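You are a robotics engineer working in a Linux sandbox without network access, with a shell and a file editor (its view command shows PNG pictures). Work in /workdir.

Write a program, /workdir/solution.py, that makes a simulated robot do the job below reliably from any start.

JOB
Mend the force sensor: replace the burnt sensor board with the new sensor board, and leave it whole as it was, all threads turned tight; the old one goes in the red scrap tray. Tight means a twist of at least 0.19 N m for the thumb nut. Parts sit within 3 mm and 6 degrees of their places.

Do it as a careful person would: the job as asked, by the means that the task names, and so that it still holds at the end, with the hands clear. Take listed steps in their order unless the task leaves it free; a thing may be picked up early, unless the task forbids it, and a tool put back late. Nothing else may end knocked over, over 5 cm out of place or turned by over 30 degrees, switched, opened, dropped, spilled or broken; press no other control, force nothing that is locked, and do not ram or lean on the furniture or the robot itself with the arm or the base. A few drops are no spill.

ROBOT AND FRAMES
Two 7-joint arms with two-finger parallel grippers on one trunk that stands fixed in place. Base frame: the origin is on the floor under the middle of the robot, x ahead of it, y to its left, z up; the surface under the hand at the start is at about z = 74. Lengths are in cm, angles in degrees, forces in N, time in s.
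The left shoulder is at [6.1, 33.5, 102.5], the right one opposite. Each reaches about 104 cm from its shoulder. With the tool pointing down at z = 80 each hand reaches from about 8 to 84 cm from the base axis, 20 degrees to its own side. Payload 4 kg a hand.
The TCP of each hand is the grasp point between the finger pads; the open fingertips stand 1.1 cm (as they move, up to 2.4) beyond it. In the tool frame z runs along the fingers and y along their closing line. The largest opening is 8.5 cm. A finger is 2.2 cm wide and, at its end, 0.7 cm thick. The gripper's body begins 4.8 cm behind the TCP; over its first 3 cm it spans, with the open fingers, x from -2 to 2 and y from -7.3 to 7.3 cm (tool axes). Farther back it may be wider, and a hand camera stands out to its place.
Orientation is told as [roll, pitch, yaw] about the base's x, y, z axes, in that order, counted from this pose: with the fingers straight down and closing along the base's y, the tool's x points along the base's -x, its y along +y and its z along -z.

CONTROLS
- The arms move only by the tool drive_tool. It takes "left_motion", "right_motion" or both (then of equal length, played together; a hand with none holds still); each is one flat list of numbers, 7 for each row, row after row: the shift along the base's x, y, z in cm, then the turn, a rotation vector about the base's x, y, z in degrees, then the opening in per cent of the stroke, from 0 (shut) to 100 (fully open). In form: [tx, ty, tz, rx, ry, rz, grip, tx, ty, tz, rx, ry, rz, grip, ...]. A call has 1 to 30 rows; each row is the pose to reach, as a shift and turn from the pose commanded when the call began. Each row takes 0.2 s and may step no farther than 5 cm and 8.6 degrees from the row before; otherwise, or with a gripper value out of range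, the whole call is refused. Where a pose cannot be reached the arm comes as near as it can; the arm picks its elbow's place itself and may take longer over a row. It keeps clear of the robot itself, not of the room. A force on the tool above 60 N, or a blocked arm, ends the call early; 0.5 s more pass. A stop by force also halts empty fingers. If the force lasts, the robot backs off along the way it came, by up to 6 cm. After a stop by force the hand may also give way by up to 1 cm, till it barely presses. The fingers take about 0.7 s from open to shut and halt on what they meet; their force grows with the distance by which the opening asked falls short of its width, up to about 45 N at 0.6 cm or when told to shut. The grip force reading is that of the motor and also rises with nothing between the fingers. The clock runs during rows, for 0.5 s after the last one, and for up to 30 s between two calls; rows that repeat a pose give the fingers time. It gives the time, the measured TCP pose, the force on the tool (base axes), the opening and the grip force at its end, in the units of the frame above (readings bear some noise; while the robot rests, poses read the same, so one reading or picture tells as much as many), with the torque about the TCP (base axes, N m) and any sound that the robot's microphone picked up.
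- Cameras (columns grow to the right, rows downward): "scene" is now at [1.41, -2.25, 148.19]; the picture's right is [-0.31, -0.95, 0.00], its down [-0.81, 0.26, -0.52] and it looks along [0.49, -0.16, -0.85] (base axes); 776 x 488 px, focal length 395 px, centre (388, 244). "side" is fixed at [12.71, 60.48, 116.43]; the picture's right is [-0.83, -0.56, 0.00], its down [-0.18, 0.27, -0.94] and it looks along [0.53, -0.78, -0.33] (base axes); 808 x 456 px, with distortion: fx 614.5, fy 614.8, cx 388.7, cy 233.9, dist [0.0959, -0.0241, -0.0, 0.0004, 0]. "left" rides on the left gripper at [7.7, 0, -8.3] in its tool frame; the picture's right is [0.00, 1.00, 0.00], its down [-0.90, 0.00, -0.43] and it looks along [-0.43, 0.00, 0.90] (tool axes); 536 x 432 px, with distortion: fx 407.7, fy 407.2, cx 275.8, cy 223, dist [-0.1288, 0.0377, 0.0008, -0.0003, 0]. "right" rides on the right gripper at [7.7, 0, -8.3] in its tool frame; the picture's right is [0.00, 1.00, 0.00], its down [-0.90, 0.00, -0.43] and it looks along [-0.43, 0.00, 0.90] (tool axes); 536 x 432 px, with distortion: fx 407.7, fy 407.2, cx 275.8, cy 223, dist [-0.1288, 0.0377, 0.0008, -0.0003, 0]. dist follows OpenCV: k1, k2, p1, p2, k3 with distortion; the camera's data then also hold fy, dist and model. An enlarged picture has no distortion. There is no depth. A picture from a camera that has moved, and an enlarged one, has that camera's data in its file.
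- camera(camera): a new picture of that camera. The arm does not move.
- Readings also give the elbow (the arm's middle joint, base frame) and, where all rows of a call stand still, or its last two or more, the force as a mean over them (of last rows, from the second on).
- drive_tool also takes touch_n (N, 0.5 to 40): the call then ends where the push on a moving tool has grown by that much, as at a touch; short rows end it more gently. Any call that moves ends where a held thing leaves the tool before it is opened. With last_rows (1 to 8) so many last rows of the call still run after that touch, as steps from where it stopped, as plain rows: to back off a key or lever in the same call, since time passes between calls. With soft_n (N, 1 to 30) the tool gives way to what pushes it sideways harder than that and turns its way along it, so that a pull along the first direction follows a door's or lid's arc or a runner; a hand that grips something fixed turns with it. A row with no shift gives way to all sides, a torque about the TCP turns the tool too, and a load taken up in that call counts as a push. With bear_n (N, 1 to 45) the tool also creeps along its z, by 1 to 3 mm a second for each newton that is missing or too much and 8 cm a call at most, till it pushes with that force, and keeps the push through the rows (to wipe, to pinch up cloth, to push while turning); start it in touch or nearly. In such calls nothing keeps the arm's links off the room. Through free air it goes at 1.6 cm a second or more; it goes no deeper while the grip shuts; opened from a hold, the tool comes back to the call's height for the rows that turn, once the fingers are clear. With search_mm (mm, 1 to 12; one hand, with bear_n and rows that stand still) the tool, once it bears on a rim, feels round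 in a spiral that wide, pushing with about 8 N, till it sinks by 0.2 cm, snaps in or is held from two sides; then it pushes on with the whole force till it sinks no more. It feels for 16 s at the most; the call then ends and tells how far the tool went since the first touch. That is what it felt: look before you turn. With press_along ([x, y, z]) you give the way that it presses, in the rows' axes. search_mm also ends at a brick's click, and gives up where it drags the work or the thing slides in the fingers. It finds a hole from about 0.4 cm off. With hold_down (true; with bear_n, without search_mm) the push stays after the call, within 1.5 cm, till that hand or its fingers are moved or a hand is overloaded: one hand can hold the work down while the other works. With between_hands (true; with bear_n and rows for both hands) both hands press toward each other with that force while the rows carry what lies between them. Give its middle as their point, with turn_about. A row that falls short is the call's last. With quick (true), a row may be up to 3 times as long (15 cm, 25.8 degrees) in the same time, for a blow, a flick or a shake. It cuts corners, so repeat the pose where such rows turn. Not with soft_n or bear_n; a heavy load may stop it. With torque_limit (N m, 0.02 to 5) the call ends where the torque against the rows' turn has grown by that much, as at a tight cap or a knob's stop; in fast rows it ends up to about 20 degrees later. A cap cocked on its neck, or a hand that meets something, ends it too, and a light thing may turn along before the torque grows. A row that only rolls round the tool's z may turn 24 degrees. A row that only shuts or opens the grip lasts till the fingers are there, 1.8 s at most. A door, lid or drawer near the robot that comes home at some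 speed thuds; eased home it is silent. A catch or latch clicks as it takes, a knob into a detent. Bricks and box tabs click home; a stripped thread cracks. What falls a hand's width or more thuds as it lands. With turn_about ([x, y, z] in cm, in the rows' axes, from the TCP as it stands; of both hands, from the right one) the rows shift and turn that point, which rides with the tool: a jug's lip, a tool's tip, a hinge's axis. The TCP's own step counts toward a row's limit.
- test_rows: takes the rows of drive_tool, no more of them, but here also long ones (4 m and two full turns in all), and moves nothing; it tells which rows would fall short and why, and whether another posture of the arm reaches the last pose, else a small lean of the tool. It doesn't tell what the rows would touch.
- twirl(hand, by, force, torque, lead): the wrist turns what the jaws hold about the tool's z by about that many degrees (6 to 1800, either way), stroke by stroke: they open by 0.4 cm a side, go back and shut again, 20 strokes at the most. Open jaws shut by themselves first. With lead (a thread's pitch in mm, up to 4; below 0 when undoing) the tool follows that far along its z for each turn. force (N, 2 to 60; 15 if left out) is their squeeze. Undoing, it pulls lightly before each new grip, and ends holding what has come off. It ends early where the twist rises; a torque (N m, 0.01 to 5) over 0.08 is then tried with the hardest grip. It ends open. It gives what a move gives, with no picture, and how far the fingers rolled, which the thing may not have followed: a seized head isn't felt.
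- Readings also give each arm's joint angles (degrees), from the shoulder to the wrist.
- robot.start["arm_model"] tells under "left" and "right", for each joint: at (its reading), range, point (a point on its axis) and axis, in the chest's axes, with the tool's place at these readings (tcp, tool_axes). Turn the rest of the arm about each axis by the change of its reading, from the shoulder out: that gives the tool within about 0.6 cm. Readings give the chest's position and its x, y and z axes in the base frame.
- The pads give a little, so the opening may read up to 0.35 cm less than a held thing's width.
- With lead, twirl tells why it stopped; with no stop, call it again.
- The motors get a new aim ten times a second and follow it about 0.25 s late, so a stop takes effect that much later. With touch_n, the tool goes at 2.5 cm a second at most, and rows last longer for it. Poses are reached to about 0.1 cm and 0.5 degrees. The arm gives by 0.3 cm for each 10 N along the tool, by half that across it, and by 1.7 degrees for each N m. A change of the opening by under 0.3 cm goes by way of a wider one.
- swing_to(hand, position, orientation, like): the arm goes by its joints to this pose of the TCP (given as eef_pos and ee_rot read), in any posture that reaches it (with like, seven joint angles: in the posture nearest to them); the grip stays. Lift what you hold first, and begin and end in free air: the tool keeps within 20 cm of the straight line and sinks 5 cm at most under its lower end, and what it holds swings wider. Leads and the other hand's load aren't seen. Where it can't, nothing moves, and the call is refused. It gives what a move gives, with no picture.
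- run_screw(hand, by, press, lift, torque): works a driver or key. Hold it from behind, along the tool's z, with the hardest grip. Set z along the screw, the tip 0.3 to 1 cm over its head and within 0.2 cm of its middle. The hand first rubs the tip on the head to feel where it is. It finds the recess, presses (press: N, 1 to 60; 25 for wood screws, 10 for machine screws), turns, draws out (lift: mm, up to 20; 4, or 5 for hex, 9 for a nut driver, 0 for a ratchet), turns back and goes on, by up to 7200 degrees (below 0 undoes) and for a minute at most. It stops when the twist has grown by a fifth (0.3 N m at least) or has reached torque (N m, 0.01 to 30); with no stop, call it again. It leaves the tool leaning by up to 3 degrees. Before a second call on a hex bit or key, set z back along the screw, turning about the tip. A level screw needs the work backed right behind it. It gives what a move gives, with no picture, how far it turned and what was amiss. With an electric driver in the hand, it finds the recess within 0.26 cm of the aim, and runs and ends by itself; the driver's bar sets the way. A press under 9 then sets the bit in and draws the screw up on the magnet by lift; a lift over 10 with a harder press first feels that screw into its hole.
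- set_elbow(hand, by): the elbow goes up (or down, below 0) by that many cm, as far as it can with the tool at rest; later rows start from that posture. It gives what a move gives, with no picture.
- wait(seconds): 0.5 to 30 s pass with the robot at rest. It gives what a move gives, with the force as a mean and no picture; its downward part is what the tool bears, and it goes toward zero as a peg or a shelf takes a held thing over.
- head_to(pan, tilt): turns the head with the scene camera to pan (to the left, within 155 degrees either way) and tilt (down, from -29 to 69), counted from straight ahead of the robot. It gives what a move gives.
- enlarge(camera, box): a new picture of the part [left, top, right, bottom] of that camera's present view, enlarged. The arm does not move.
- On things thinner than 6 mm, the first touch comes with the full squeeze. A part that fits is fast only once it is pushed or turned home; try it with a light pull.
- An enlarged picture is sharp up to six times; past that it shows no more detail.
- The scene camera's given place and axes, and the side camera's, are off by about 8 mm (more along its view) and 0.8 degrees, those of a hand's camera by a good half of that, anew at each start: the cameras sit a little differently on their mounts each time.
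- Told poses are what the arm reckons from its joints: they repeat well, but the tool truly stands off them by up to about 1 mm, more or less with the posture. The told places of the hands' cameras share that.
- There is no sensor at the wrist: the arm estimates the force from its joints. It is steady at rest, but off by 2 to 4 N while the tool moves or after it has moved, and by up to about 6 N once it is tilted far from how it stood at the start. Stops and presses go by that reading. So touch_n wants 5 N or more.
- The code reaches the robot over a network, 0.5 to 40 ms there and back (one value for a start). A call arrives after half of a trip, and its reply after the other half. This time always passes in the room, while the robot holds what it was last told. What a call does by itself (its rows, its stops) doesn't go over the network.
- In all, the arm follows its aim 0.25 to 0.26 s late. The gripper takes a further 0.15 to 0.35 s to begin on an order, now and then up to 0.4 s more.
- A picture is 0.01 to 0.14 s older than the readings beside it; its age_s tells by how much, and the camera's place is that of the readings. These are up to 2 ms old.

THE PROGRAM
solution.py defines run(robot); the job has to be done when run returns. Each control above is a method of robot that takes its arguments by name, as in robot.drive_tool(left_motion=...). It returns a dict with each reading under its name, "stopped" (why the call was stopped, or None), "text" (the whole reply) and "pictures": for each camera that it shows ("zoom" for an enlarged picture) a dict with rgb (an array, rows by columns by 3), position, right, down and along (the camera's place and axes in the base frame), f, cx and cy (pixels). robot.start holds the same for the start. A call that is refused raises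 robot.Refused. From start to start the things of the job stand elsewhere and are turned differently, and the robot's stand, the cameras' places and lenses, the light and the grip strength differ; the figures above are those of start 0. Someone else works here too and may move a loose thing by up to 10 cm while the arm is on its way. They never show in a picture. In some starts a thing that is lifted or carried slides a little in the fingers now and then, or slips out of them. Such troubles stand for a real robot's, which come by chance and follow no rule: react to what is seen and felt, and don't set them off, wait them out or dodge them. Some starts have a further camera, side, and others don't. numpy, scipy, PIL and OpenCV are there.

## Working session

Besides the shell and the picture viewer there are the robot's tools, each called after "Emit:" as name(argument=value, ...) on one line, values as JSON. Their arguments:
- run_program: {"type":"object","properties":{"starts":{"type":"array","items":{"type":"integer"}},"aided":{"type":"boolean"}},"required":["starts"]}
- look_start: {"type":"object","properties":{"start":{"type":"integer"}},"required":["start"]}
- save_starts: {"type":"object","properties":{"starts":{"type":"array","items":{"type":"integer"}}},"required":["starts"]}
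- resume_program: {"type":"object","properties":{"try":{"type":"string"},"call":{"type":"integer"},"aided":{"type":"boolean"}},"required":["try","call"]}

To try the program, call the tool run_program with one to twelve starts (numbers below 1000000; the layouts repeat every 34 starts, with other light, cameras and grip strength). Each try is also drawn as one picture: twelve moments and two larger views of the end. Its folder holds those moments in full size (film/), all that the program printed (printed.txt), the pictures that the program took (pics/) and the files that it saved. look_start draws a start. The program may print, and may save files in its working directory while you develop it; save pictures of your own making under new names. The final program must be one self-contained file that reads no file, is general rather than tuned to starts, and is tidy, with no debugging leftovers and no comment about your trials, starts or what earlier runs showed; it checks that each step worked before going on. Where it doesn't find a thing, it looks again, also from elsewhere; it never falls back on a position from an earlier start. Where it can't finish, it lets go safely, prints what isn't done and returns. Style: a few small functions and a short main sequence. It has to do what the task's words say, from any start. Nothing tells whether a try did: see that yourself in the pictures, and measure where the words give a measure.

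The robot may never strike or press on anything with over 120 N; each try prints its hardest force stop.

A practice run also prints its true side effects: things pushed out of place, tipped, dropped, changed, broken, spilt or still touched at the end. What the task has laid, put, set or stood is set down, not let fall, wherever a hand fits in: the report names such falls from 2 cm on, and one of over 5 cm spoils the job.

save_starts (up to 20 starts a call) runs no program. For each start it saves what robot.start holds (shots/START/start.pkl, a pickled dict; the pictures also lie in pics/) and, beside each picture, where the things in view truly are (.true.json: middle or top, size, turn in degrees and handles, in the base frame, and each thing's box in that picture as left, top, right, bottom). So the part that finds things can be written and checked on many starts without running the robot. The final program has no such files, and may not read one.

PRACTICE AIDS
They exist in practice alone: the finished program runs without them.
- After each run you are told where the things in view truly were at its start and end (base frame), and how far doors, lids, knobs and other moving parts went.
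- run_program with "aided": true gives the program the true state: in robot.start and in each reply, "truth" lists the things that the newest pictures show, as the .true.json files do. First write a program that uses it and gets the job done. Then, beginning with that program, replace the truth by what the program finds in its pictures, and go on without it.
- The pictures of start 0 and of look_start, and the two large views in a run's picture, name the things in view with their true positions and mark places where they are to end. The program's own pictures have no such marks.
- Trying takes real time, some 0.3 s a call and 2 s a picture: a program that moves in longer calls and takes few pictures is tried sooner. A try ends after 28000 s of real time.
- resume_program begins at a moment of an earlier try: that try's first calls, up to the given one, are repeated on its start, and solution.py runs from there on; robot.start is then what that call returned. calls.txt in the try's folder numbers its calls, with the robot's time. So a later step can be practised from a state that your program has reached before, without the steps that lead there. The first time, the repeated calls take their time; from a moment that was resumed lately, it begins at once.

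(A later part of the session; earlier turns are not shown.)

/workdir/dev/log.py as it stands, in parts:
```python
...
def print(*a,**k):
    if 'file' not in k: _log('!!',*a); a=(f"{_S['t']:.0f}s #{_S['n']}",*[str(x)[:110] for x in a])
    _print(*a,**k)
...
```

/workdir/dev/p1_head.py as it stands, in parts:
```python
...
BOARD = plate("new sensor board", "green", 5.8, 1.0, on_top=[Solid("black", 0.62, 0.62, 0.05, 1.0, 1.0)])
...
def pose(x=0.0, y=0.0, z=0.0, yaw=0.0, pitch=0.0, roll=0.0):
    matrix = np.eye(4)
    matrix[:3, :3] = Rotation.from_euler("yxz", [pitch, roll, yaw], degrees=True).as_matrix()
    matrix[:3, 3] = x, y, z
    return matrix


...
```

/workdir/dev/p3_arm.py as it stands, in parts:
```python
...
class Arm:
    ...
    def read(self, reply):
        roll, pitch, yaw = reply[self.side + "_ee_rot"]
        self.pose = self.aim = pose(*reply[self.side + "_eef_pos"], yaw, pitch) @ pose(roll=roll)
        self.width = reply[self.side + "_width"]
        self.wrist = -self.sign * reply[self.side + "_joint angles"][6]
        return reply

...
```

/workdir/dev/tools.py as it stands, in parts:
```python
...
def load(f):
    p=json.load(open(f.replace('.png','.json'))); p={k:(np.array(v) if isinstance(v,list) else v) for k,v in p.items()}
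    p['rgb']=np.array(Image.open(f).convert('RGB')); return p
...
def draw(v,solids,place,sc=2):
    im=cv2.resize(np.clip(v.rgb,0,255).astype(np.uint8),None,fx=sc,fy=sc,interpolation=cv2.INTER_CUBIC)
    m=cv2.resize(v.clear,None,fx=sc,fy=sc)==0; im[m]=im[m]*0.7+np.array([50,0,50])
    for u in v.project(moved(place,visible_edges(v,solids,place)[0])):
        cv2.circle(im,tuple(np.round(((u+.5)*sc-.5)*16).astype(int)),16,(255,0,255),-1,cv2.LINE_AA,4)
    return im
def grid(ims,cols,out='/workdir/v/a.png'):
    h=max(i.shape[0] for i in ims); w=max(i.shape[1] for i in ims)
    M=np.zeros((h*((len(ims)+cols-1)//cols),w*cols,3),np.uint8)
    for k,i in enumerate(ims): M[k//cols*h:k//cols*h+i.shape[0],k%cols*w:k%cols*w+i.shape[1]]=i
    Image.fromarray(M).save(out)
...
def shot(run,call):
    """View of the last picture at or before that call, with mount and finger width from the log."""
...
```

Emit:
run_program(starts=[3,19,6,8,9,10,11,12,13,15,16,17], aided=true)

```text
start 3: the program ran to its end; ended at 885 s after 440 calls; force stops 0; side effects: none; picture: runs/018_start3/film.png
truly, at the start (base frame, cm): new sensor board middle [51.2, -23.6, 74.5], turned -80.0 degrees; spacer frame middle [54.5, 5.0, 78.5], turned -90.0 degrees; measuring cross middle [54.5, 5.0, 79.6], turned -90.0 degrees; dust seal middle [54.5, 5.0, 80.6], turned -90.0 degrees; tool plate middle [54.5, 5.0, 82.0], turned -90.0 degrees; thumb nut middle [54.5, 8.8, 83.0], turned -90.0 degrees; thumb nut middle [54.5, 1.2, 83.0], turned -90.0 degrees; burnt sensor board middle [54.5, 5.0, 77.5], turned -90.0 degrees; red scrap tray top [66.0, 35.0, 74.4], turned -90.0 degrees; tennis ball middle [63.6, -26.7, 77.7], turned -58.0 degrees; sensor housing middle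 [54.5, 5.0, 78.5], turned -90.0 degrees; white dish middle [63.6, -26.7, 75.2], turned -58.0 degrees; red scrap tray middle [66.0, 35.0, 75.5], turned -90.0 degrees; leaflet middle [87.7, -5.2, 87.3], turned -91.0 degrees
truly, at the end (base frame, cm): new sensor board middle [54.7, 5.0, 77.5], turned -91.0 degrees; spacer frame middle [54.7, 5.0, 78.5], turned -91.0 degrees; measuring cross middle [54.7, 5.1, 79.6], turned -91.0 degrees; dust seal middle [54.7, 5.1, 80.6], turned -91.0 degrees; tool plate middle [54.7, 5.0, 82.0], turned -91.0 degrees; thumb nut middle [54.7, 8.9, 83.0], turned -44.0 degrees; thumb nut middle [54.6, 1.3, 83.0], turned 1.0 degrees; burnt sensor board middle [66.0, 34.8, 74.9], turned 90.0 degrees; red scrap tray top [66.0, 35.0, 74.4], turned -90.0 degrees; tennis ball middle [63.6, -26.7, 77.7], turned -58.0 degrees; red scrap tray middle [66.0, 35.0, 75.5], turned -90.0 degrees; white dish middle [63.6, -26.7, 75.2], turned -58.0 degrees
881s #439 The force sensor is mended.
real 1920

start 19: the program ran to its end; ended at 962 s after 477 calls; force stops 0; side effects: none; picture: runs/018_start19/film.png
truly, at the start (base frame, cm): new sensor board middle [74.5, 6.2, 74.5], turned -57.0 degrees; spacer frame middle [64.5, 5.0, 78.5], turned -90.0 degrees; measuring cross middle [64.5, 5.0, 79.6], turned -90.0 degrees; dust seal middle [64.5, 5.0, 80.6], turned -90.0 degrees; tool plate middle [64.5, 5.0, 82.0], turned -90.0 degrees; thumb nut middle [64.5, 8.8, 83.0], turned -90.0 degrees; thumb nut middle [64.5, 1.2, 83.0], turned -90.0 degrees; burnt sensor board middle [64.5, 5.0, 77.5], turned -90.0 degrees; red scrap tray top [76.0, 35.0, 74.4], turned -90.0 degrees; sensor housing middle [64.5,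 5.0, 78.5], turned -90.0 degrees; tennis ball middle [77.1, -30.0, 77.7], turned -124.0 degrees; white dish middle [77.1, -30.0, 75.2], turned -124.0 degrees
truly, at the end (base frame, cm): new sensor board middle [64.4, 5.1, 77.5], turned -90.0 degrees; spacer frame middle [64.4, 5.1, 78.5], turned -90.0 degrees; measuring cross middle [64.4, 5.1, 79.6], turned -90.0 degrees; dust seal middle [64.4, 5.1, 80.6], turned -90.0 degrees; tool plate middle [64.4, 5.1, 82.0], turned -90.0 degrees; thumb nut middle [64.4, 8.9, 83.0], turned 16.0 degrees; thumb nut middle [64.4, 1.3, 83.0], turned -9.0 degrees; burnt sensor board middle [76.1, 34.9, 74.9], turned -90.0 degrees; red scrap tray top [76.0, 35.0, 74.4], turned -90.0 degrees
410s #201 Setback: the burnt sensor board slipped out of the fingers
959s #476 The force sensor is mended.
real 2080

start 6: the program ran to its end; ended at 928 s after 447 calls; force stops 0; side effects: none; picture: runs/018_start6/film.png
truly, at the start (base frame, cm): new sensor board middle [62.2, -17.7, 74.5], turned 179.0 degrees; spacer frame middle [64.5, -5.0, 78.5], turned -90.0 degrees; measuring cross middle [64.5, -5.0, 79.6], turned -90.0 degrees; dust seal middle [64.5, -5.0, 80.6], turned -90.0 degrees; tool plate middle [64.5, -5.0, 82.0], turned -90.0 degrees; thumb nut middle [64.5, -1.2, 83.0], turned -90.0 degrees; thumb nut middle [64.5, -8.8, 83.0], turned -90.0 degrees; burnt sensor board middle [64.5, -5.0, 77.5], turned -90.0 degrees; red scrap tray top [76.0, 25.0, 74.4], turned -90.0 degrees; tennis ball middle [68.3, -35.2, 77.7], turned -78.0 degrees; white dish middle [68.3, -35.2, 75.2], turned -78.0 degrees; sensor housing middle [64.5, -5.0, 78.5], turned -90.0 degrees
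truly, at the end (base frame, cm): new sensor board middle [64.6, -5.0, 77.5], turned -90.0 degrees; spacer frame middle [64.6, -5.0, 78.5], turned -91.0 degrees; measuring cross middle [64.6, -5.0, 79.6], turned -91.0 degrees; dust seal middle [64.6, -5.0, 80.6], turned -91.0 degrees; tool plate middle [64.6, -5.0, 82.0], turned -90.0 degrees; thumb nut middle [64.6, -1.2, 83.0], turned 64.0 degrees; thumb nut middle [64.6, -8.8, 83.0], turned 84.0 degrees; burnt sensor board middle [76.0, 24.9, 74.9], turned -89.0 degrees; red scrap tray top [76.0, 25.0, 74.4], turned -90.0 degrees; tennis ball middle [68.3, -35.2, 77.7], turned -78.0 degrees; white dish middle [68.3, -35.2, 75.2], turned -78.0 degrees
925s #446 The force sensor is mended.
real 1939

start 8: the program ran to its end; ended at 1510 s after 779 calls; force stops 0; side effects: none; picture: runs/018_start8/film.png
truly, at the start (base frame, cm): new sensor board middle [72.8, -18.8, 74.5], turned -71.0 degrees; spacer frame middle [64.5, 0.0, 78.5], turned -90.0 degrees; measuring cross middle [64.5, 0.0, 79.6], turned -90.0 degrees; dust seal middle [64.5, 0.0, 80.6], turned -90.0 degrees; tool plate middle [64.5, 0.0, 82.0], turned -90.0 degrees; thumb nut middle [64.5, 3.8, 83.0], turned -90.0 degrees; thumb nut middle [64.5, -3.8, 83.0], turned -90.0 degrees; burnt sensor board middle [64.5, 0.0, 77.5], turned -90.0 degrees; red scrap tray top [76.0, 30.0, 74.4], turned -90.0 degrees; sensor housing middle [64.5, 0.0, 78.5], turned -90.0 degrees; tennis ball middle [67.4, -40.4, 77.7], turned -79.0 degrees; white dish middle [67.4, -40.4, 75.2], turned -79.0 degrees; red scrap tray middle [76.0, 30.0, 75.5], turned -90.0 degrees
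truly, at the end (base frame, cm): new sensor board middle [64.3, 0.0, 77.5], turned -89.0 degrees; spacer frame middle [64.3, 0.0, 78.5], turned -89.0 degrees; measuring cross middle [64.3, 0.0, 79.6], turned -89.0 degrees; dust seal middle [64.3, 0.1, 80.6], turned -89.0 degrees; tool plate middle [64.3, 0.0, 82.0], turned -89.0 degrees; thumb nut middle [64.2, 3.9, 83.0], turned -50.0 degrees; thumb nut middle [64.3, -3.7, 83.0], turned -36.0 degrees; burnt sensor board middle [76.0, 29.9, 74.9], turned -90.0 degrees; red scrap tray top [76.0, 30.0, 74.4], turned -90.0 degrees; tennis ball middle [67.4, -40.4, 77.7], turned -79.0 degrees; white dish middle [67.4, -40.4, 75.2], turned -79.0 degrees
493s #245 Setback: the new sensor board is nowhere to be seen
715s #355 Setback: the new sensor board does not come to lie right
928s #463 Setback: the new sensor board does not come to lie right
978s #500 Setback: the left arm does not get where it should
1003s #524 Setback: the left arm does not get where it should
1035s #546 Setback: stopped in row 2 (left hand): the arm was blocked (hand on the other arm); the commanded pose is now the measu
1052s #556 Setback: stopped in row 2 (left hand): the arm was blocked (hand on the other arm); the commanded pose is now the measu
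1506s #778 The force sensor is mended.
real 2500

start 9: the program ran to its end; ended at 891 s after 457 calls; force stops 0; side effects: none; picture: runs/018_start9/film.png
truly, at the start (base frame, cm): new sensor board middle [54.5, -21.6, 74.5], turned -43.0 degrees; spacer frame middle [59.5, -10.0, 78.5], turned -90.0 degrees; measuring cross middle [59.5, -10.0, 79.6], turned -90.0 degrees; dust seal middle [59.5, -10.0, 80.6], turned -90.0 degrees; tool plate middle [59.5, -10.0, 82.0], turned -90.0 degrees; thumb nut middle [59.5, -6.2, 83.0], turned -90.0 degrees; thumb nut middle [59.5, -13.8, 83.0], turned -90.0 degrees; burnt sensor board middle [59.5, -10.0, 77.5], turned -90.0 degrees; red scrap tray top [71.0, 20.0, 74.4], turned -90.0 degrees; sensor housing middle [59.5, -10.0, 78.5], turned -90.0 degrees; red scrap tray middle [71.0, 20.0, 75.5], turned -90.0 degrees; tennis ball middle [62.1, -47.1, 77.7], turned -81.0 degrees; white dish middle [62.1, -47.1, 75.2], turned -81.0 degrees
truly, at the end (base frame, cm): new sensor board middle [59.6, -10.0, 77.5], turned -91.0 degrees; spacer frame middle [59.6, -10.0, 78.5], turned -91.0 degrees; measuring cross middle [59.6, -10.0, 79.6], turned -91.0 degrees; dust seal middle [59.6, -10.0, 80.6], turned -91.0 degrees; tool plate middle [59.5, -10.0, 82.0], turned -91.0 degrees; thumb nut middle [59.6, -6.2, 83.0], turned 81.0 degrees; thumb nut middle [59.5, -13.8, 83.0], turned 68.0 degrees; burnt sensor board middle [70.8, 19.9, 74.9], turned -90.0 degrees; red scrap tray top [71.0, 20.0, 74.4], turned -90.0 degrees; tennis ball middle [62.1, -47.1, 77.7], turned -81.0 degrees; white dish middle [62.1, -47.1, 75.2], turned -81.0 degrees
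888s #456 The force sensor is mended.
real 1936

start 10: the program ran to its end; ended at 956 s after 457 calls; force stops 0; side effects: none; picture: runs/018_start10/film.png
truly, at the start (base frame, cm): new sensor board middle [60.6, -12.7, 74.5], turned 132.0 degrees; spacer frame middle [69.5, -5.0, 78.5], turned -90.0 degrees; measuring cross middle [69.5, -5.0, 79.6], turned -90.0 degrees; dust seal middle [69.5, -5.0, 80.6], turned -90.0 degrees; tool plate middle [69.5, -5.0, 82.0], turned -90.0 degrees; thumb nut middle [69.5, -1.2, 83.0], turned -90.0 degrees; thumb nut middle [69.5, -8.8, 83.0], turned -90.0 degrees; burnt sensor board middle [69.5, -5.0, 77.5], turned -90.0 degrees; red scrap tray top [81.0, 25.0, 74.4], turned -90.0 degrees; sensor housing middle [69.5, -5.0, 78.5], turned -90.0 degrees; tennis ball middle [74.6, -38.2, 77.7], turned -117.0 degrees; white dish middle [74.6, -38.2, 75.2], turned -117.0 degrees
truly, at the end (base frame, cm): new sensor board middle [69.4, -5.0, 77.5], turned 90.0 degrees; spacer frame middle [69.4, -5.0, 78.5], turned -90.0 degrees; measuring cross middle [69.5, -5.1, 79.6], turned -90.0 degrees; dust seal middle [69.4, -5.1, 80.6], turned -90.0 degrees; tool plate middle [69.4, -5.1, 82.0], turned -90.0 degrees; thumb nut middle [69.4, -1.2, 83.0], turned 138.0 degrees; thumb nut middle [69.4, -8.8, 83.0], turned 88.0 degrees; burnt sensor board middle [80.9, 25.0, 74.9], turned -90.0 degrees; red scrap tray top [81.0, 25.0, 74.4], turned -90.0 degrees
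953s #456 The force sensor is mended.
real 2092

start 11: the program ran to its end; ended at 1290 s after 650 calls; force stops 0; side effects: none; picture: runs/018_start11/film.png
truly, at the start (base frame, cm): new sensor board middle [67.0, -15.0, 74.5], turned -32.0 degrees; spacer frame middle [64.5, 0.0, 78.5], turned -90.0 degrees; measuring cross middle [64.5, 0.0, 79.6], turned -90.0 degrees; dust seal middle [64.5, 0.0, 80.6], turned -90.0 degrees; tool plate middle [64.5, 0.0, 82.0], turned -90.0 degrees; thumb nut middle [64.5, 3.8, 83.0], turned -90.0 degrees; thumb nut middle [64.5, -3.8, 83.0], turned -90.0 degrees; burnt sensor board middle [64.5, 0.0, 77.5], turned -90.0 degrees; red scrap tray top [76.0, 30.0, 74.4], turned -90.0 degrees; sensor housing middle [64.5, 0.0, 78.5], turned -90.0 degrees
truly, at the end (base frame, cm): new sensor board middle [64.3, 0.0, 77.5], turned -90.0 degrees; spacer frame middle [64.3, 0.0, 78.5], turned -90.0 degrees; measuring cross middle [64.3, 0.0, 79.6], turned -90.0 degrees; dust seal middle [64.3, 0.0, 80.6], turned -90.0 degrees; tool plate middle [64.3, 0.0, 82.0], turned -90.0 degrees; thumb nut middle [64.3, 3.8, 83.0], turned -52.0 degrees; thumb nut middle [64.3, -3.8, 83.0], turned 2.0 degrees; burnt sensor board middle [76.0, 29.9, 74.9], turned -88.0 degrees; red scrap tray top [76.0, 30.0, 74.4], turned -90.0 degrees
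498s #250 Setback: the new sensor board slipped out of the fingers
706s #357 Setback: the new sensor board does not come to lie right
755s #386 Setback: stopped in row 1 (left hand): the held thing left the tool; the commanded pose is now the measured one
758s #388 Setback: stopped in row 3 (left hand): the held thing left the tool; the commanded pose is now the measured one
1286s #649 The force sensor is mended.
real 2290

start 12: the program ran to its end; ended at 1273 s after 738 calls; force stops 0; side effects: ball was pushed out of place; fs dish was pushed out of place; picture: runs/018_start12/film.png
truly, at the start (base frame, cm): new sensor board middle [61.8, -29.5, 74.5], turned -3.0 degrees; spacer frame middle [69.5, -5.0, 78.5], turned -90.0 degrees; measuring cross middle [69.5, -5.0, 79.6], turned -90.0 degrees; dust seal middle [69.5, -5.0, 80.6], turned -90.0 degrees; tool plate middle [69.5, -5.0, 82.0], turned -90.0 degrees; thumb nut middle [69.5, -1.2, 83.0], turned -90.0 degrees; thumb nut middle [69.5, -8.8, 83.0], turned -90.0 degrees; burnt sensor board middle [69.5, -5.0, 77.5], turned -90.0 degrees; red scrap tray top [81.0, 25.0, 74.4], turned -90.0 degrees; tennis ball middle [74.7, -26.1, 77.7], turned -89.0 degrees; sensor housing middle [69.5, -5.0, 78.5], turned -90.0 degrees; white dish middle [74.7, -26.1, 75.2], turned -89.0 degrees; red scrap tray middle [81.0, 25.0, 75.5], turned -90.0 degrees
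truly, at the end (base frame, cm): new sensor board middle [55.0, -30.2, 74.5], turned -4.0 degrees; spacer frame middle [69.5, -5.0, 78.5], turned -89.0 degrees; measuring cross middle [69.5, -5.0, 79.6], turned -89.0 degrees; dust seal middle [69.5, -5.0, 80.6], turned -89.0 degrees; tool plate middle [69.5, -5.0, 82.0], turned -89.0 degrees; thumb nut middle [54.6, -3.2, 74.9], turned 21.0 degrees; thumb nut middle [43.5, -7.6, 74.9], turned 5.0 degrees; burnt sensor board middle [69.5, -5.0, 77.5], turned -89.0 degrees; red scrap tray top [81.0, 25.0, 74.4], turned -90.0 degrees; tennis ball middle [62.0, -20.6, 77.7], turned -54.0 degrees; white dish middle [60.9, -21.0, 75.2], turned -64.0 degrees; sensor housing middle [69.5, -5.0, 78.5], turned -89.0 degrees
333s #142 Setback: the second thumb nut slipped out of the fingers
475s #231 Setback: the second thumb nut is nowhere to be seen
557s #282 Setback: the second thumb nut is nowhere to be seen
634s #333 Setback: the second thumb nut is nowhere to be seen
712s #384 Setback: the second thumb nut is nowhere to be seen
787s #435 Setback: the second thumb nut is nowhere to be seen
941s #529 Setback: the second thumb nut is nowhere to be seen
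1046s #597 Setback: the second thumb nut is nowhere to be seen
1215s #687 Setback: the second thumb nut slipped out of the fingers
1249s #709 Setback: the tool plate is not the uppermost part
1251s #712 Setback: the tool plate is not the uppermost part
1253s #715 Setback: the tool plate is not the uppermost part
1256s #718 Setback: the tool plate is not the uppermost part
1258s #721 Setback: the tool plate is not the uppermost part
1260s #724 Setback: the tool plate is not the uppermost part
1263s #727 Setback: the tool plate is not the uppermost part
1265s #730 Setback: the tool plate is not the uppermost part
1267s #733 Setback: the tool plate is not the uppermost part
1270s #736 Setback: the tool plate is not the uppermost part
1271s #737 Not done: take off the tool plate; take off the dust seal; take off the measuring cross; take off the spacer frame; take
real 1972

start 13: the program ran to its end; ended at 1163 s after 558 calls; force stops 0; side effects: none; picture: runs/018_start13/film.png
truly, at the start (base frame, cm): new sensor board middle [62.2, -18.6, 74.5], turned 94.0 degrees; spacer frame middle [69.5, -5.0, 78.5], turned -90.0 degrees; measuring cross middle [69.5, -5.0, 79.6], turned -90.0 degrees; dust seal middle [69.5, -5.0, 80.6], turned -90.0 degrees; tool plate middle [69.5, -5.0, 82.0], turned -90.0 degrees; thumb nut middle [69.5, -1.2, 83.0], turned -90.0 degrees; thumb nut middle [69.5, -8.8, 83.0], turned -90.0 degrees; burnt sensor board middle [69.5, -5.0, 77.5], turned -90.0 degrees; red scrap tray top [81.0, 25.0, 74.4], turned -90.0 degrees; tennis ball middle [73.1, -39.2, 77.7], turned -75.0 degrees; white dish middle [73.1, -39.2, 75.2], turned -75.0 degrees; sensor housing middle [69.5, -5.0, 78.5], turned -90.0 degrees
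truly, at the end (base frame, cm): new sensor board middle [69.6, -5.0, 77.5], turned 90.0 degrees; spacer frame middle [69.6, -5.0, 78.5], turned -90.0 degrees; measuring cross middle [69.6, -5.0, 79.6], turned -90.0 degrees; dust seal middle [69.6, -5.0, 80.6], turned -90.0 degrees; tool plate middle [69.6, -5.0, 82.0], turned -90.0 degrees; thumb nut middle [69.6, -1.2, 83.0], turned 103.0 degrees; thumb nut middle [69.6, -8.8, 83.0], turned 117.0 degrees; burnt sensor board middle [81.4, 25.1, 74.9], turned -90.0 degrees; red scrap tray top [81.0, 25.0, 74.4], turned -90.0 degrees; tennis ball middle [73.1, -39.2, 77.7], turned -75.0 degrees
436s #203 Setback: the burnt sensor board slipped out of the fingers
563s #288 Setback: the measuring cross slipped out of the fingers
1160s #557 The force sensor is mended.
real 2323

start 15: the program ran to its end; ended at 902 s after 453 calls; force stops 0; side effects: none; picture: runs/018_start15/film.png
truly, at the start (base frame, cm): new sensor board middle [49.8, -25.3, 74.5], turned 140.0 degrees; spacer frame middle [54.5, -5.0, 78.5], turned -90.0 degrees; measuring cross middle [54.5, -5.0, 79.6], turned -90.0 degrees; dust seal middle [54.5, -5.0, 80.6], turned -90.0 degrees; tool plate middle [54.5, -5.0, 82.0], turned -90.0 degrees; thumb nut middle [54.5, -1.2, 83.0], turned -90.0 degrees; thumb nut middle [54.5, -8.8, 83.0], turned -90.0 degrees; burnt sensor board middle [54.5, -5.0, 77.5], turned -90.0 degrees; red scrap tray top [66.0, 25.0, 74.4], turned -90.0 degrees; red scrap tray middle [66.0, 25.0, 75.5], turned -90.0 degrees; sensor housing middle [54.5, -5.0, 78.5], turned -90.0 degrees; tennis ball middle [70.9, -39.7, 77.7], turned -98.0 degrees; white dish middle [70.9, -39.7, 75.2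], turned -98.0 degrees
truly, at the end (base frame, cm): new sensor board middle [54.2, -5.1, 77.5], turned -90.0 degrees; spacer frame middle [54.2, -5.1, 78.5], turned -90.0 degrees; measuring cross middle [54.2, -5.1, 79.6], turned -90.0 degrees; dust seal middle [54.2, -5.1, 80.6], turned -90.0 degrees; tool plate middle [54.2, -5.1, 82.0], turned -90.0 degrees; thumb nut middle [54.2, -1.3, 83.0], turned 81.0 degrees; thumb nut middle [54.3, -8.9, 83.0], turned 87.0 degrees; burnt sensor board middle [66.0, 24.9, 74.9], turned -90.0 degrees; red scrap tray top [66.0, 25.0, 74.4], turned -90.0 degrees; tennis ball middle [70.9, -39.7, 77.7], turned -98.0 degrees; white dish middle [70.9, -39.7, 75.2], turned -98.0 degrees
898s #452 The force sensor is mended.
real 1947

start 16: the program ran to its end; ended at 1487 s after 748 calls; force stops 0; side effects: none; picture: runs/018_start16/film.png
truly, at the start (base frame, cm): new sensor board middle [75.0, -12.7, 74.5], turned 14.0 degrees; spacer frame middle [64.5, 0.0, 78.5], turned -90.0 degrees; measuring cross middle [64.5, 0.0, 79.6], turned -90.0 degrees; dust seal middle [64.5, 0.0, 80.6], turned -90.0 degrees; tool plate middle [64.5, 0.0, 82.0], turned -90.0 degrees; thumb nut middle [64.5, 3.8, 83.0], turned -90.0 degrees; thumb nut middle [64.5, -3.8, 83.0], turned -90.0 degrees; burnt sensor board middle [64.5, 0.0, 77.5], turned -90.0 degrees; red scrap tray top [76.0, 30.0, 74.4], turned -90.0 degrees; sensor housing middle [64.5, 0.0, 78.5], turned -90.0 degrees; tennis ball middle [73.4, -25.8, 77.7], turned -71.0 degrees
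truly, at the end (base frame, cm): new sensor board middle [64.6, 0.0, 77.5], turned 90.0 degrees; spacer frame middle [64.5, 0.0, 78.5], turned -90.0 degrees; measuring cross middle [64.6, 0.0, 79.6], turned -90.0 degrees; dust seal middle [64.5, 0.0, 80.6], turned -90.0 degrees; tool plate middle [64.6, 0.0, 82.0], turned -90.0 degrees; thumb nut middle [64.6, 3.8, 83.0], turned 5.0 degrees; thumb nut middle [64.5, -3.8, 83.0], turned -52.0 degrees; burnt sensor board middle [76.2, 29.9, 74.9], turned -90.0 degrees; red scrap tray top [76.0, 30.0, 74.4], turned -90.0 degrees
446s #219 Setback: the burnt sensor board slipped out of the fingers
529s #268 Setback: the new sensor board is nowhere to be seen
615s #313 Setback: the new sensor board is nowhere to be seen
674s #344 Setback: the new sensor board is nowhere to be seen
733s #375 Setback: the new sensor board is nowhere to be seen
794s #406 Setback: the new sensor board is nowhere to be seen
852s #437 Setback: the new sensor board is nowhere to be seen
912s #468 Setback: the new sensor board is nowhere to be seen
970s #499 Setback: the new sensor board is nowhere to be seen
1483s #747 The force sensor is mended.
real 2520

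start 17: the program ran to its end; ended at 909 s after 451 calls; force stops 0; side effects: none; picture: runs/018_start17/film.png
truly, at the start (base frame, cm): new sensor board middle [67.0, -29.3, 74.5], turned -30.0 degrees; spacer frame middle [64.5, -10.0, 78.5], turned -90.0 degrees; measuring cross middle [64.5, -10.0, 79.6], turned -90.0 degrees; dust seal middle [64.5, -10.0, 80.6], turned -90.0 degrees; tool plate middle [64.5, -10.0, 82.0], turned -90.0 degrees; thumb nut middle [64.5, -6.2, 83.0], turned -90.0 degrees; thumb nut middle [64.5, -13.8, 83.0], turned -90.0 degrees; burnt sensor board middle [64.5, -10.0, 77.5], turned -90.0 degrees; red scrap tray top [76.0, 20.0, 74.4], turned -90.0 degrees; sensor housing middle [64.5, -10.0, 78.5], turned -90.0 degrees; red scrap tray middle [76.0, 20.0, 75.5], turned -90.0 degrees; tennis ball middle [74.5, -43.8, 77.7], turned -79.0 degrees
truly, at the end (base frame, cm): new sensor board middle [64.4, -10.0, 77.5], turned 91.0 degrees; spacer frame middle [64.4, -10.0, 78.5], turned -89.0 degrees; measuring cross middle [64.4, -10.0, 79.6], turned -89.0 degrees; dust seal middle [64.4, -10.0, 80.6], turned -89.0 degrees; tool plate middle [64.4, -10.0, 82.0], turned -89.0 degrees; thumb nut middle [64.4, -6.2, 83.0], turned 112.0 degrees; thumb nut middle [64.5, -13.8, 83.0], turned 133.0 degrees; burnt sensor board middle [76.3, 19.9, 74.9], turned -90.0 degrees; red scrap tray top [76.0, 20.0, 74.4], turned -90.0 degrees
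905s #450 The force sensor is mended.
real 2115
```

```bash
cd /workdir && cat > lg.sh <<'E'
#!/bin/bash
# lg.sh run from to [pattern to drop]
awk -v a=$2 -v b=$3 '{n=substr($2,2)+0; if(n>=a&&n<=b) print}' runs/$1/log.txt | grep -Ev "${4:-XXXX}" | sed -e 's/  */ /g' | cut -c1-${W:-200}
E
chmod +x lg.sh; ./lg.sh 018_start8 220 300 'drive|camera'
```

```text
 444.8 #220 candidates [s] 74.04 -> [[75.9 29.8 74.04 90. 0. 0. ]] 
 444.8 #220 fit [] [s] [75.9 29.8 74.04 90. 0. 0. ] -> [[75.85 29.88 74.04 90.25 0. 0. ],0.70] 
 444.8 #220 colour_share s [75.85 29.88 74.04 90.25 0. 0. ] -> 0.99 
 444.8 #220 recognise scrap tray -> [75.85 29.88 74.04 90.25 0. 0. ] [([76.0, 30.0, 75.5], -90.0, 0)]
 444.8 #220 >> set_down [75.85 29.88 74.44 90.25 0. 0. ]
 454.3 #227 candidates [s] 74.04 -> [[75.9 30.1 74.04 90. 0. 0. ]] 
 454.3 #227 fit [] [s] [75.9 30.1 74.04 90. 0. 0. ] -> [[75.88 30.19 74.04 90.36 0. 0. ],0.69] 
 454.3 #227 colour_share s [75.88 30.19 74.04 90.36 0. 0. ] -> 0.99 
 454.3 #227 recognise scrap tray -> [75.88 30.19 74.04 90.36 0. 0. ] [([76.0, 30.0, 75.5], -90.0, 0)]
 454.3 #227 candidates [s] 74.44 -> [[75.9 29.8 74.44 90. 0. 0. ]] 
 454.3 #227 fit [] [s] [75.9 29.8 74.44 90. 0. 0. ] -> [[75.9 29.85 74.44 90.36 0. 0. ],0.99] 
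 454.3 #227 colour_share s [75.9 29.85 74.44 90.36 0. 0. ] -> 1.00 
 454.3 #227 recognise burnt sensor board -> [75.9 29.85 74.44 90.36 0. 0. ] [([76.0, 29.9, 74.9], -90.0, 0)]
 454.3 #227 in_tray burnt sensor board -> True 
 454.3 #227 >> put_on new sensor board
 454.3 #227 >> fetch new sensor board
 454.3 #227 >> pick new sensor board
 458.9 #229 candidates [s] 74.04 -> [[ 72.9 -18.8 74.04 110. 0. 0. ]] 
 463.8 #232 candidates [s] 74.04 -> [[ 72.9 -18.8 74.04 110. 0. 0. ]] 
 463.8 #232 fit [] [s,s] [ 72.9 -18.8 74.04 110. 0. 0. ] -> [[ 73.03 -19.2 74.04 108.98 0. 0. ],0.43] 
 463.8 #232 recognise new sensor board -> None [([72.8, -18.8, 74.5], -71.0, 0)]
 472.6 #235 candidates [s] 74.04 -> [] 
 472.6 #235 recognise new sensor board -> None [([72.8, -18.8, 74.5], -71.0, 0)]
 481.1 #238 candidates [s] 74.04 -> [[ 72.6 -18.8 74.04 110. 0. 0. ]] 
 481.1 #238 fit [] [s,s] [ 72.6 -18.8 74.04 110. 0. 0. ] -> [[ 72.69 -19.15 74.04 108.39 0. 0. ],0.34] 
 481.1 #238 recognise new sensor board -> None [([72.8, -18.8, 74.5], -71.0, 0)]
 488.2 #241 candidates [s] 74.04 -> [] 
 488.2 #241 recognise new sensor board -> None [([72.8, -18.8, 74.5], -71.0, 0)]
 490.2 #243 candidates [s] 74.04 -> [] 
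 490.2 #243 recognise new sensor board -> None [([72.8, -18.8, 74.5], -71.0, 0)]
 492.7 #245 candidates [s] 74.04 -> [] 
 492.7 #245 recognise new sensor board -> None [([72.8, -18.8, 74.5], -71.0, 0)]
 492.7 #245 !! Setback: the new sensor board is nowhere to be seen
 492.7 #245 >> recover 
 494.6 #246 wait {'seconds': 1}
 494.6 #246 >> put_on new sensor board
 497.1 #248 colour_share s [64.31 -0. 77.04 90.6 0. 0. ] -> 0.00 
 497.1 #248 fit [] [s,s,s,s] [64.31 -0. 74.04 90.6 0. 0. ] -> [[64.29 0.01 74.04 90.78 0. 0. ],0.97] 
 497.1 #248 fit [] [s,s] [64.29 0.01 77.04 90.78 0. 0. ] -> [[64.33 -0.27 77.04 90.51 0. 0. ],0.63] 
 497.1 #248 sensor_shows [new sensor board] -> False 
 497.1 #248 >> fetch new sensor board
 497.1 #248 >> set_right new sensor board
 497.1 #248 >> find_fallen new sensor board
 501.3 #250 candidates [s] 74.04 -> [[ 72.9 -18.8 74.04 110. 0. 0. ]] 
 514.1 #259 fit [,,,] [s] [ 72.95 -19.17 73.83 -72.44 11.28 22.61] -> [[ 72.99 -19.09 73.73 -73.67 8.22 25.96],0.45] 
 514.1 #259 fit [,,,] [s] [ 72.99 -19.09 73.73 -73.67 8.22 25.96] -> [[ 72.98 -19.05 73.73 -73.67 8.22 25.96],0.36] 
 514.1 #259 make_out [,,,] new sensor board -> [[ 72.99 -19.09 73.73 -73.67 8.22 25.96],2] [([72.8, -18.8, 74.5], -71.0, 0)]
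 514.1 #259 >> drag_clear new sensor board
 530.2 #264 >> find_fallen new sensor board
 541.3 #272 fit [,,,] [s] [ 69.66 -21.27 73.86 -73.51 11.08 23.46] -> [[ 69.67 -21.2 73.82 -74.51 7.62 26. ],0.48] 
 541.3 #272 fit [,,,] [s] [ 69.67 -21.2 73.82 -74.51 7.62 26. ] -> [[ 69.65 -21.16 73.81 -74.51 7.62 26. ],0.37] 
 541.3 #272 make_out [,,,] new sensor board -> [[ 69.67 -21.2 73.82 -74.51 7.62 26. ],2] [([69.5, -20.9, 74.5], -72.0, 0)]
 541.3 #272 >> drag_clear new sensor board
 557.0 #277 >> find_fallen new sensor board
 567.8 #285 fit [,,,] [s] [ 66.37 -23.28 73.81 -73.87 11.58 21.48] -> [[ 66.41 -23.25 73.59 -73.31 7.29 20.69],0.48] 
 567.8 #285 fit [,,,] [s] [ 66.41 -23.25 73.59 -73.31 7.29 20.69] -> [[ 66.47 -23.19 73.59 -73.31 7.29 20.69],0.60] 
 567.8 #285 make_out [,,,] new sensor board -> [[ 66.41 -23.25 73.59 -73.31 7.29 20.69],0] [([66.2, -22.9, 74.5], -72.0, 0)]
 567.8 #285 >> drag_clear new sensor board
 583.9 #290 >> find_fallen new sensor board
 595.9 #298 fit [,,,] [s] [ 63.16 -25.54 73.8 -74.13 11.28 23.39] -> [[ 63.18 -25.47 73.67 -74.94 7.94 23.57],0.46] 
 595.9 #298 fit [,,,] [s] [ 63.18 -25.47 73.67 -74.94 7.94 23.57] -> [[ 63.16 -25.43 73.66 -74.94 7.94 23.57],0.34] 
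 595.9 #298 make_out [,,,] new sensor board -> [[ 63.18 -25.47 73.67 -74.94 7.94 23.57],2] [([63.0, -25.2, 74.5], -72.0, 0)]
 595.9 #298 >> drag_clear new sensor board
```

```bash
cd /workdir && grep -h calibrate runs/018_start*/log.txt | sed 's/  */ /g' | cut -c1-200; cat > t.py <<'E'
exec(open('/workdir/dev/tools.py').read())
ims=[]
for c in (232,253,255,257,259):
    v=shot('018_start8',c); ims.append(draw(v,BOARD.solids,pose(72.8,-18.8,74,-71),1))
ims.append(shot('018_start8',232).raw)
grid(ims,3)
E
python3 t.py
```

```text
 33.1 #18 calibrate right [s,s,s,s] [s,s,s,s] -> [ 69.5 -5. 74. -90.29 0. 0. ] [-0.33 0.45 0.18 0.25 0.2 -0.41]
 454.8 #220 calibrate left [s] [s] -> [47.99 20.28 74. 89.56 0. 0. ] [-0.19 -0.03 -0.32 -0.08 0.06 -0.52]
 32.0 #18 calibrate left [s,s,s,s] [s,s,s,s] -> [64.38 -0.07 73.95 89.38 0. 0. ] [ 0.11 0.28 0.39 0.15 -0.32 0.07]
 31.9 #18 calibrate right [s,s,s,s] [s,s,s,s] -> [ 69.48 -5.08 73.99 -89.96 0. 0. ] [ 0.55 0.24 -0.63 -0.03 0.12 -0.1 ]
 32.1 #18 calibrate right [s,s,s,s] [s,s,s,s] -> [ 69.56 -5.01 74.02 -90.24 0. 0. ] [-0.01 0.12 0.06 -0.08 -0.12 -0.08]
 473.1 #226 calibrate left [s] [s] -> [50.24 18.93 74.02 91.42 0. 0. ] [-0.64 0.11 -1.03 -0.46 0.21 -0.11]
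 30.8 #18 calibrate right [s,s,s,s] [s,s,s,s] -> [ 54.37 -5.04 73.99 -89.96 0. 0. ] [ 0.28 -0.2 -0.16 -0.58 0.32 -0.01]
 428.2 #219 calibrate left [s] [s] -> [34.36 -0.11 73.99 89.94 0. 0. ] [-0.26 -0.36 -0.29 0.25 0.17 -0.02]
 32.0 #18 calibrate left [s,s,s,s] [s,s,s,s] -> [64.6 0.01 74.02 89.86 0. 0. ] [ 0.09 -0.5 0.33 0.06 0.03 -0.17]
1010.3 #525 calibrate right [s,s] [s] -> [ 74.99 -12.59 74.02 14.36 0. 0. ] [ 0.2 -0.35 1.17 0.19 -0.32 -0.2 ]
 31.1 #18 calibrate right [s,s,s,s] [s,s,s,s] -> [ 64.43 -9.99 73.97 -90.61 0. 0. ] [0.04 0.25 0.14 0.38 0.12 0.21]
 433.4 #219 calibrate left [s] [s] -> [47.17 16.91 73.97 90.4 0. 0. ] [ 0.46 -0.27 -0.06 0.31 -0.02 0.44]
 32.4 #18 calibrate left [s,s,s,s] [s,s,s,s] -> [64.54 4.99 74. 89.53 0. 0. ] [-0.05 -0.07 0.29 0.35 -0. -0.22]
 32.0 #18 calibrate left [s,s,s,s] [s,s,s,s] -> [54.58 4.96 74.01 90.02 0. 0. ] [-0.08 -0.03 -0.3 -0.94 0.8 0.04]
 31.8 #18 calibrate right [s,s,s,s] [s,s,s,s] -> [ 64.56 -5.06 73.98 -90.29 0. 0. ] [ 0.34 -0.01 0.15 0.05 -0.54 -0.13]
 443.7 #219 calibrate left [s] [s] -> [43.56 10.07 73.98 89.69 0. 0. ] [-0.02 -0.73 0.76 -0. 0.02 -0.71]
 32.9 #18 calibrate left [s,s,s,s] [s,s,s,s] -> [64.39 -0. 74.04 90.35 0. 0. ] [-0.16 0.17 -0.69 -0.47 0.35 -0.14]
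 31.4 #18 calibrate right [s,s,s,s] [s,s,s,s] -> [ 59.47 -10.01 73.98 -90.27 0. 0. ] [ 0.3 0.03 0.35 0.39 -0.04 0.57]
 424.6 #219 calibrate left [s] [s] -> [54.11 14.26 73.98 88.33 0. 0. ] [-0.44 -0.14 0.63 0.97 -0.11 -0.42]
```

View /workdir/v/a.png

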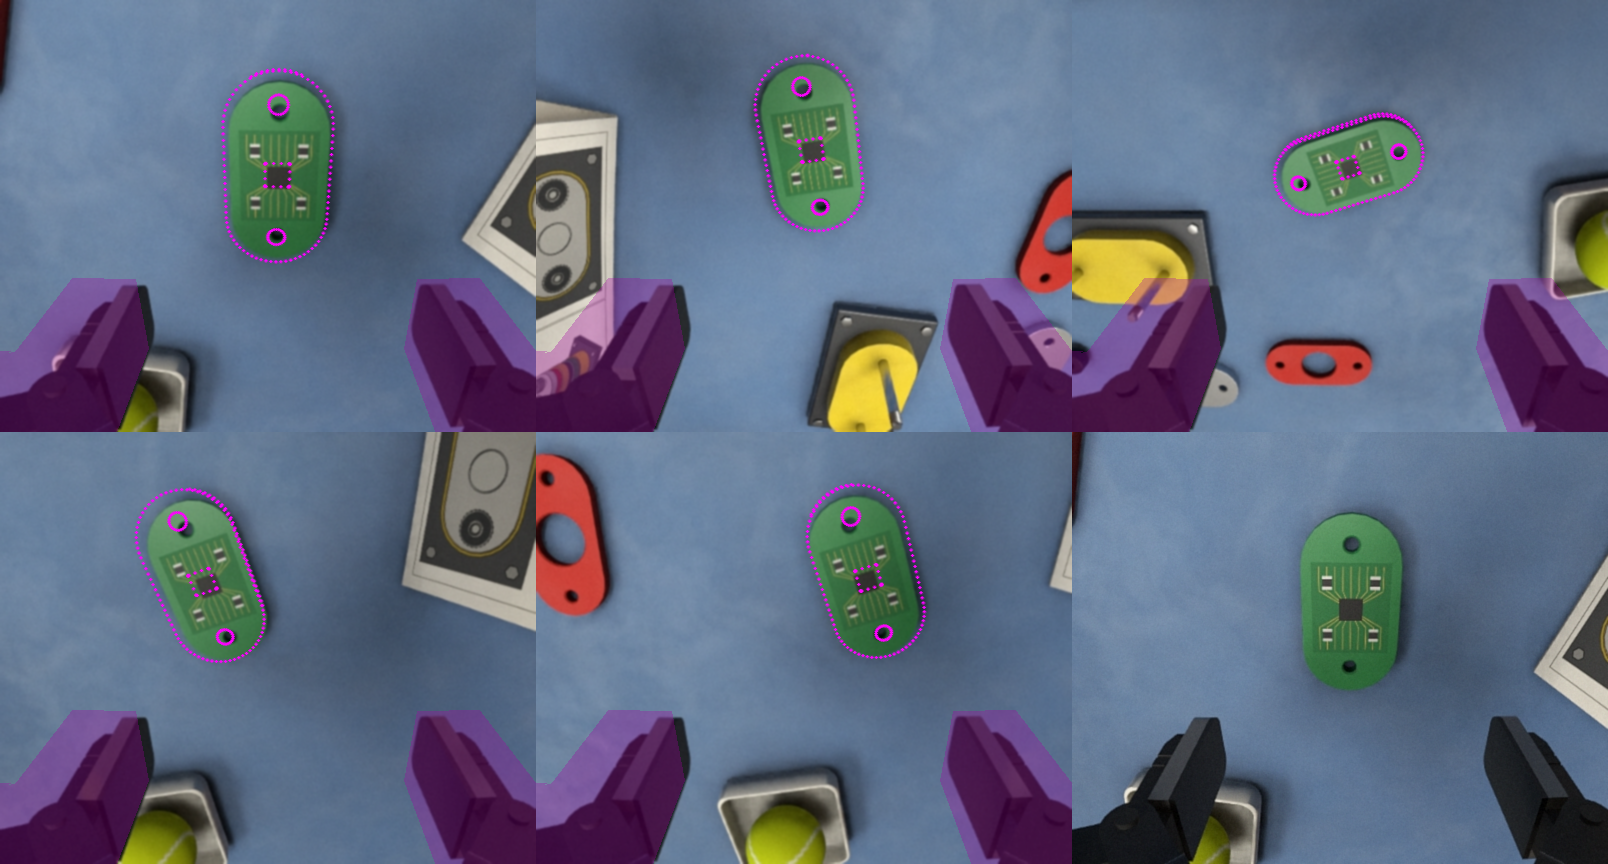

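```bash
cd /workdir && python3 - <<'E'
import json,glob,collections
d=collections.defaultdict(collections.Counter)
for s in range(34):
    seen=set()
    for f in glob.glob(f'shots/{s}/pics/*.true.json'):
        for t in json.load(open(f))['things']:
            if 'size' in t and (t['name'],) not in seen:
                seen.add((t['name'],)); d[t['name']][tuple(t['size'])]+=1
for k,v in d.items(): print(k,dict(v))
E
for s in 3 6 9 10 15 17; do grep -A60 '>> pick new' runs/018_start$s/log.txt | grep -E 'fit|drive . 1 ' | sed 's/  */ /g' | cut -c1-130 | head -5; done
```

```text
new sensor board {(11.0, 5.8, 1.0): 34}
spacer frame {(10.4, 5.2, 1.0): 34}
measuring cross {(11.0, 5.8, 1.2): 34}
dust seal {(10.4, 5.2, 0.9): 34}
tool plate {(10.8, 5.6, 1.8): 34}
thumb nut {(2.6, 2.6, 1.8): 34}
burnt sensor board {(11.0, 5.8, 1.0): 34}
red scrap tray {(15.8, 10.3): 34}
sensor housing {(14.0, 8.4, 9.0): 34}
tennis ball {(6.6, 6.6, 6.6): 27}
white dish {(10.0, 10.0, 2.4): 21}
leaflet {(42.0, 19.3, 26.5): 4}
```

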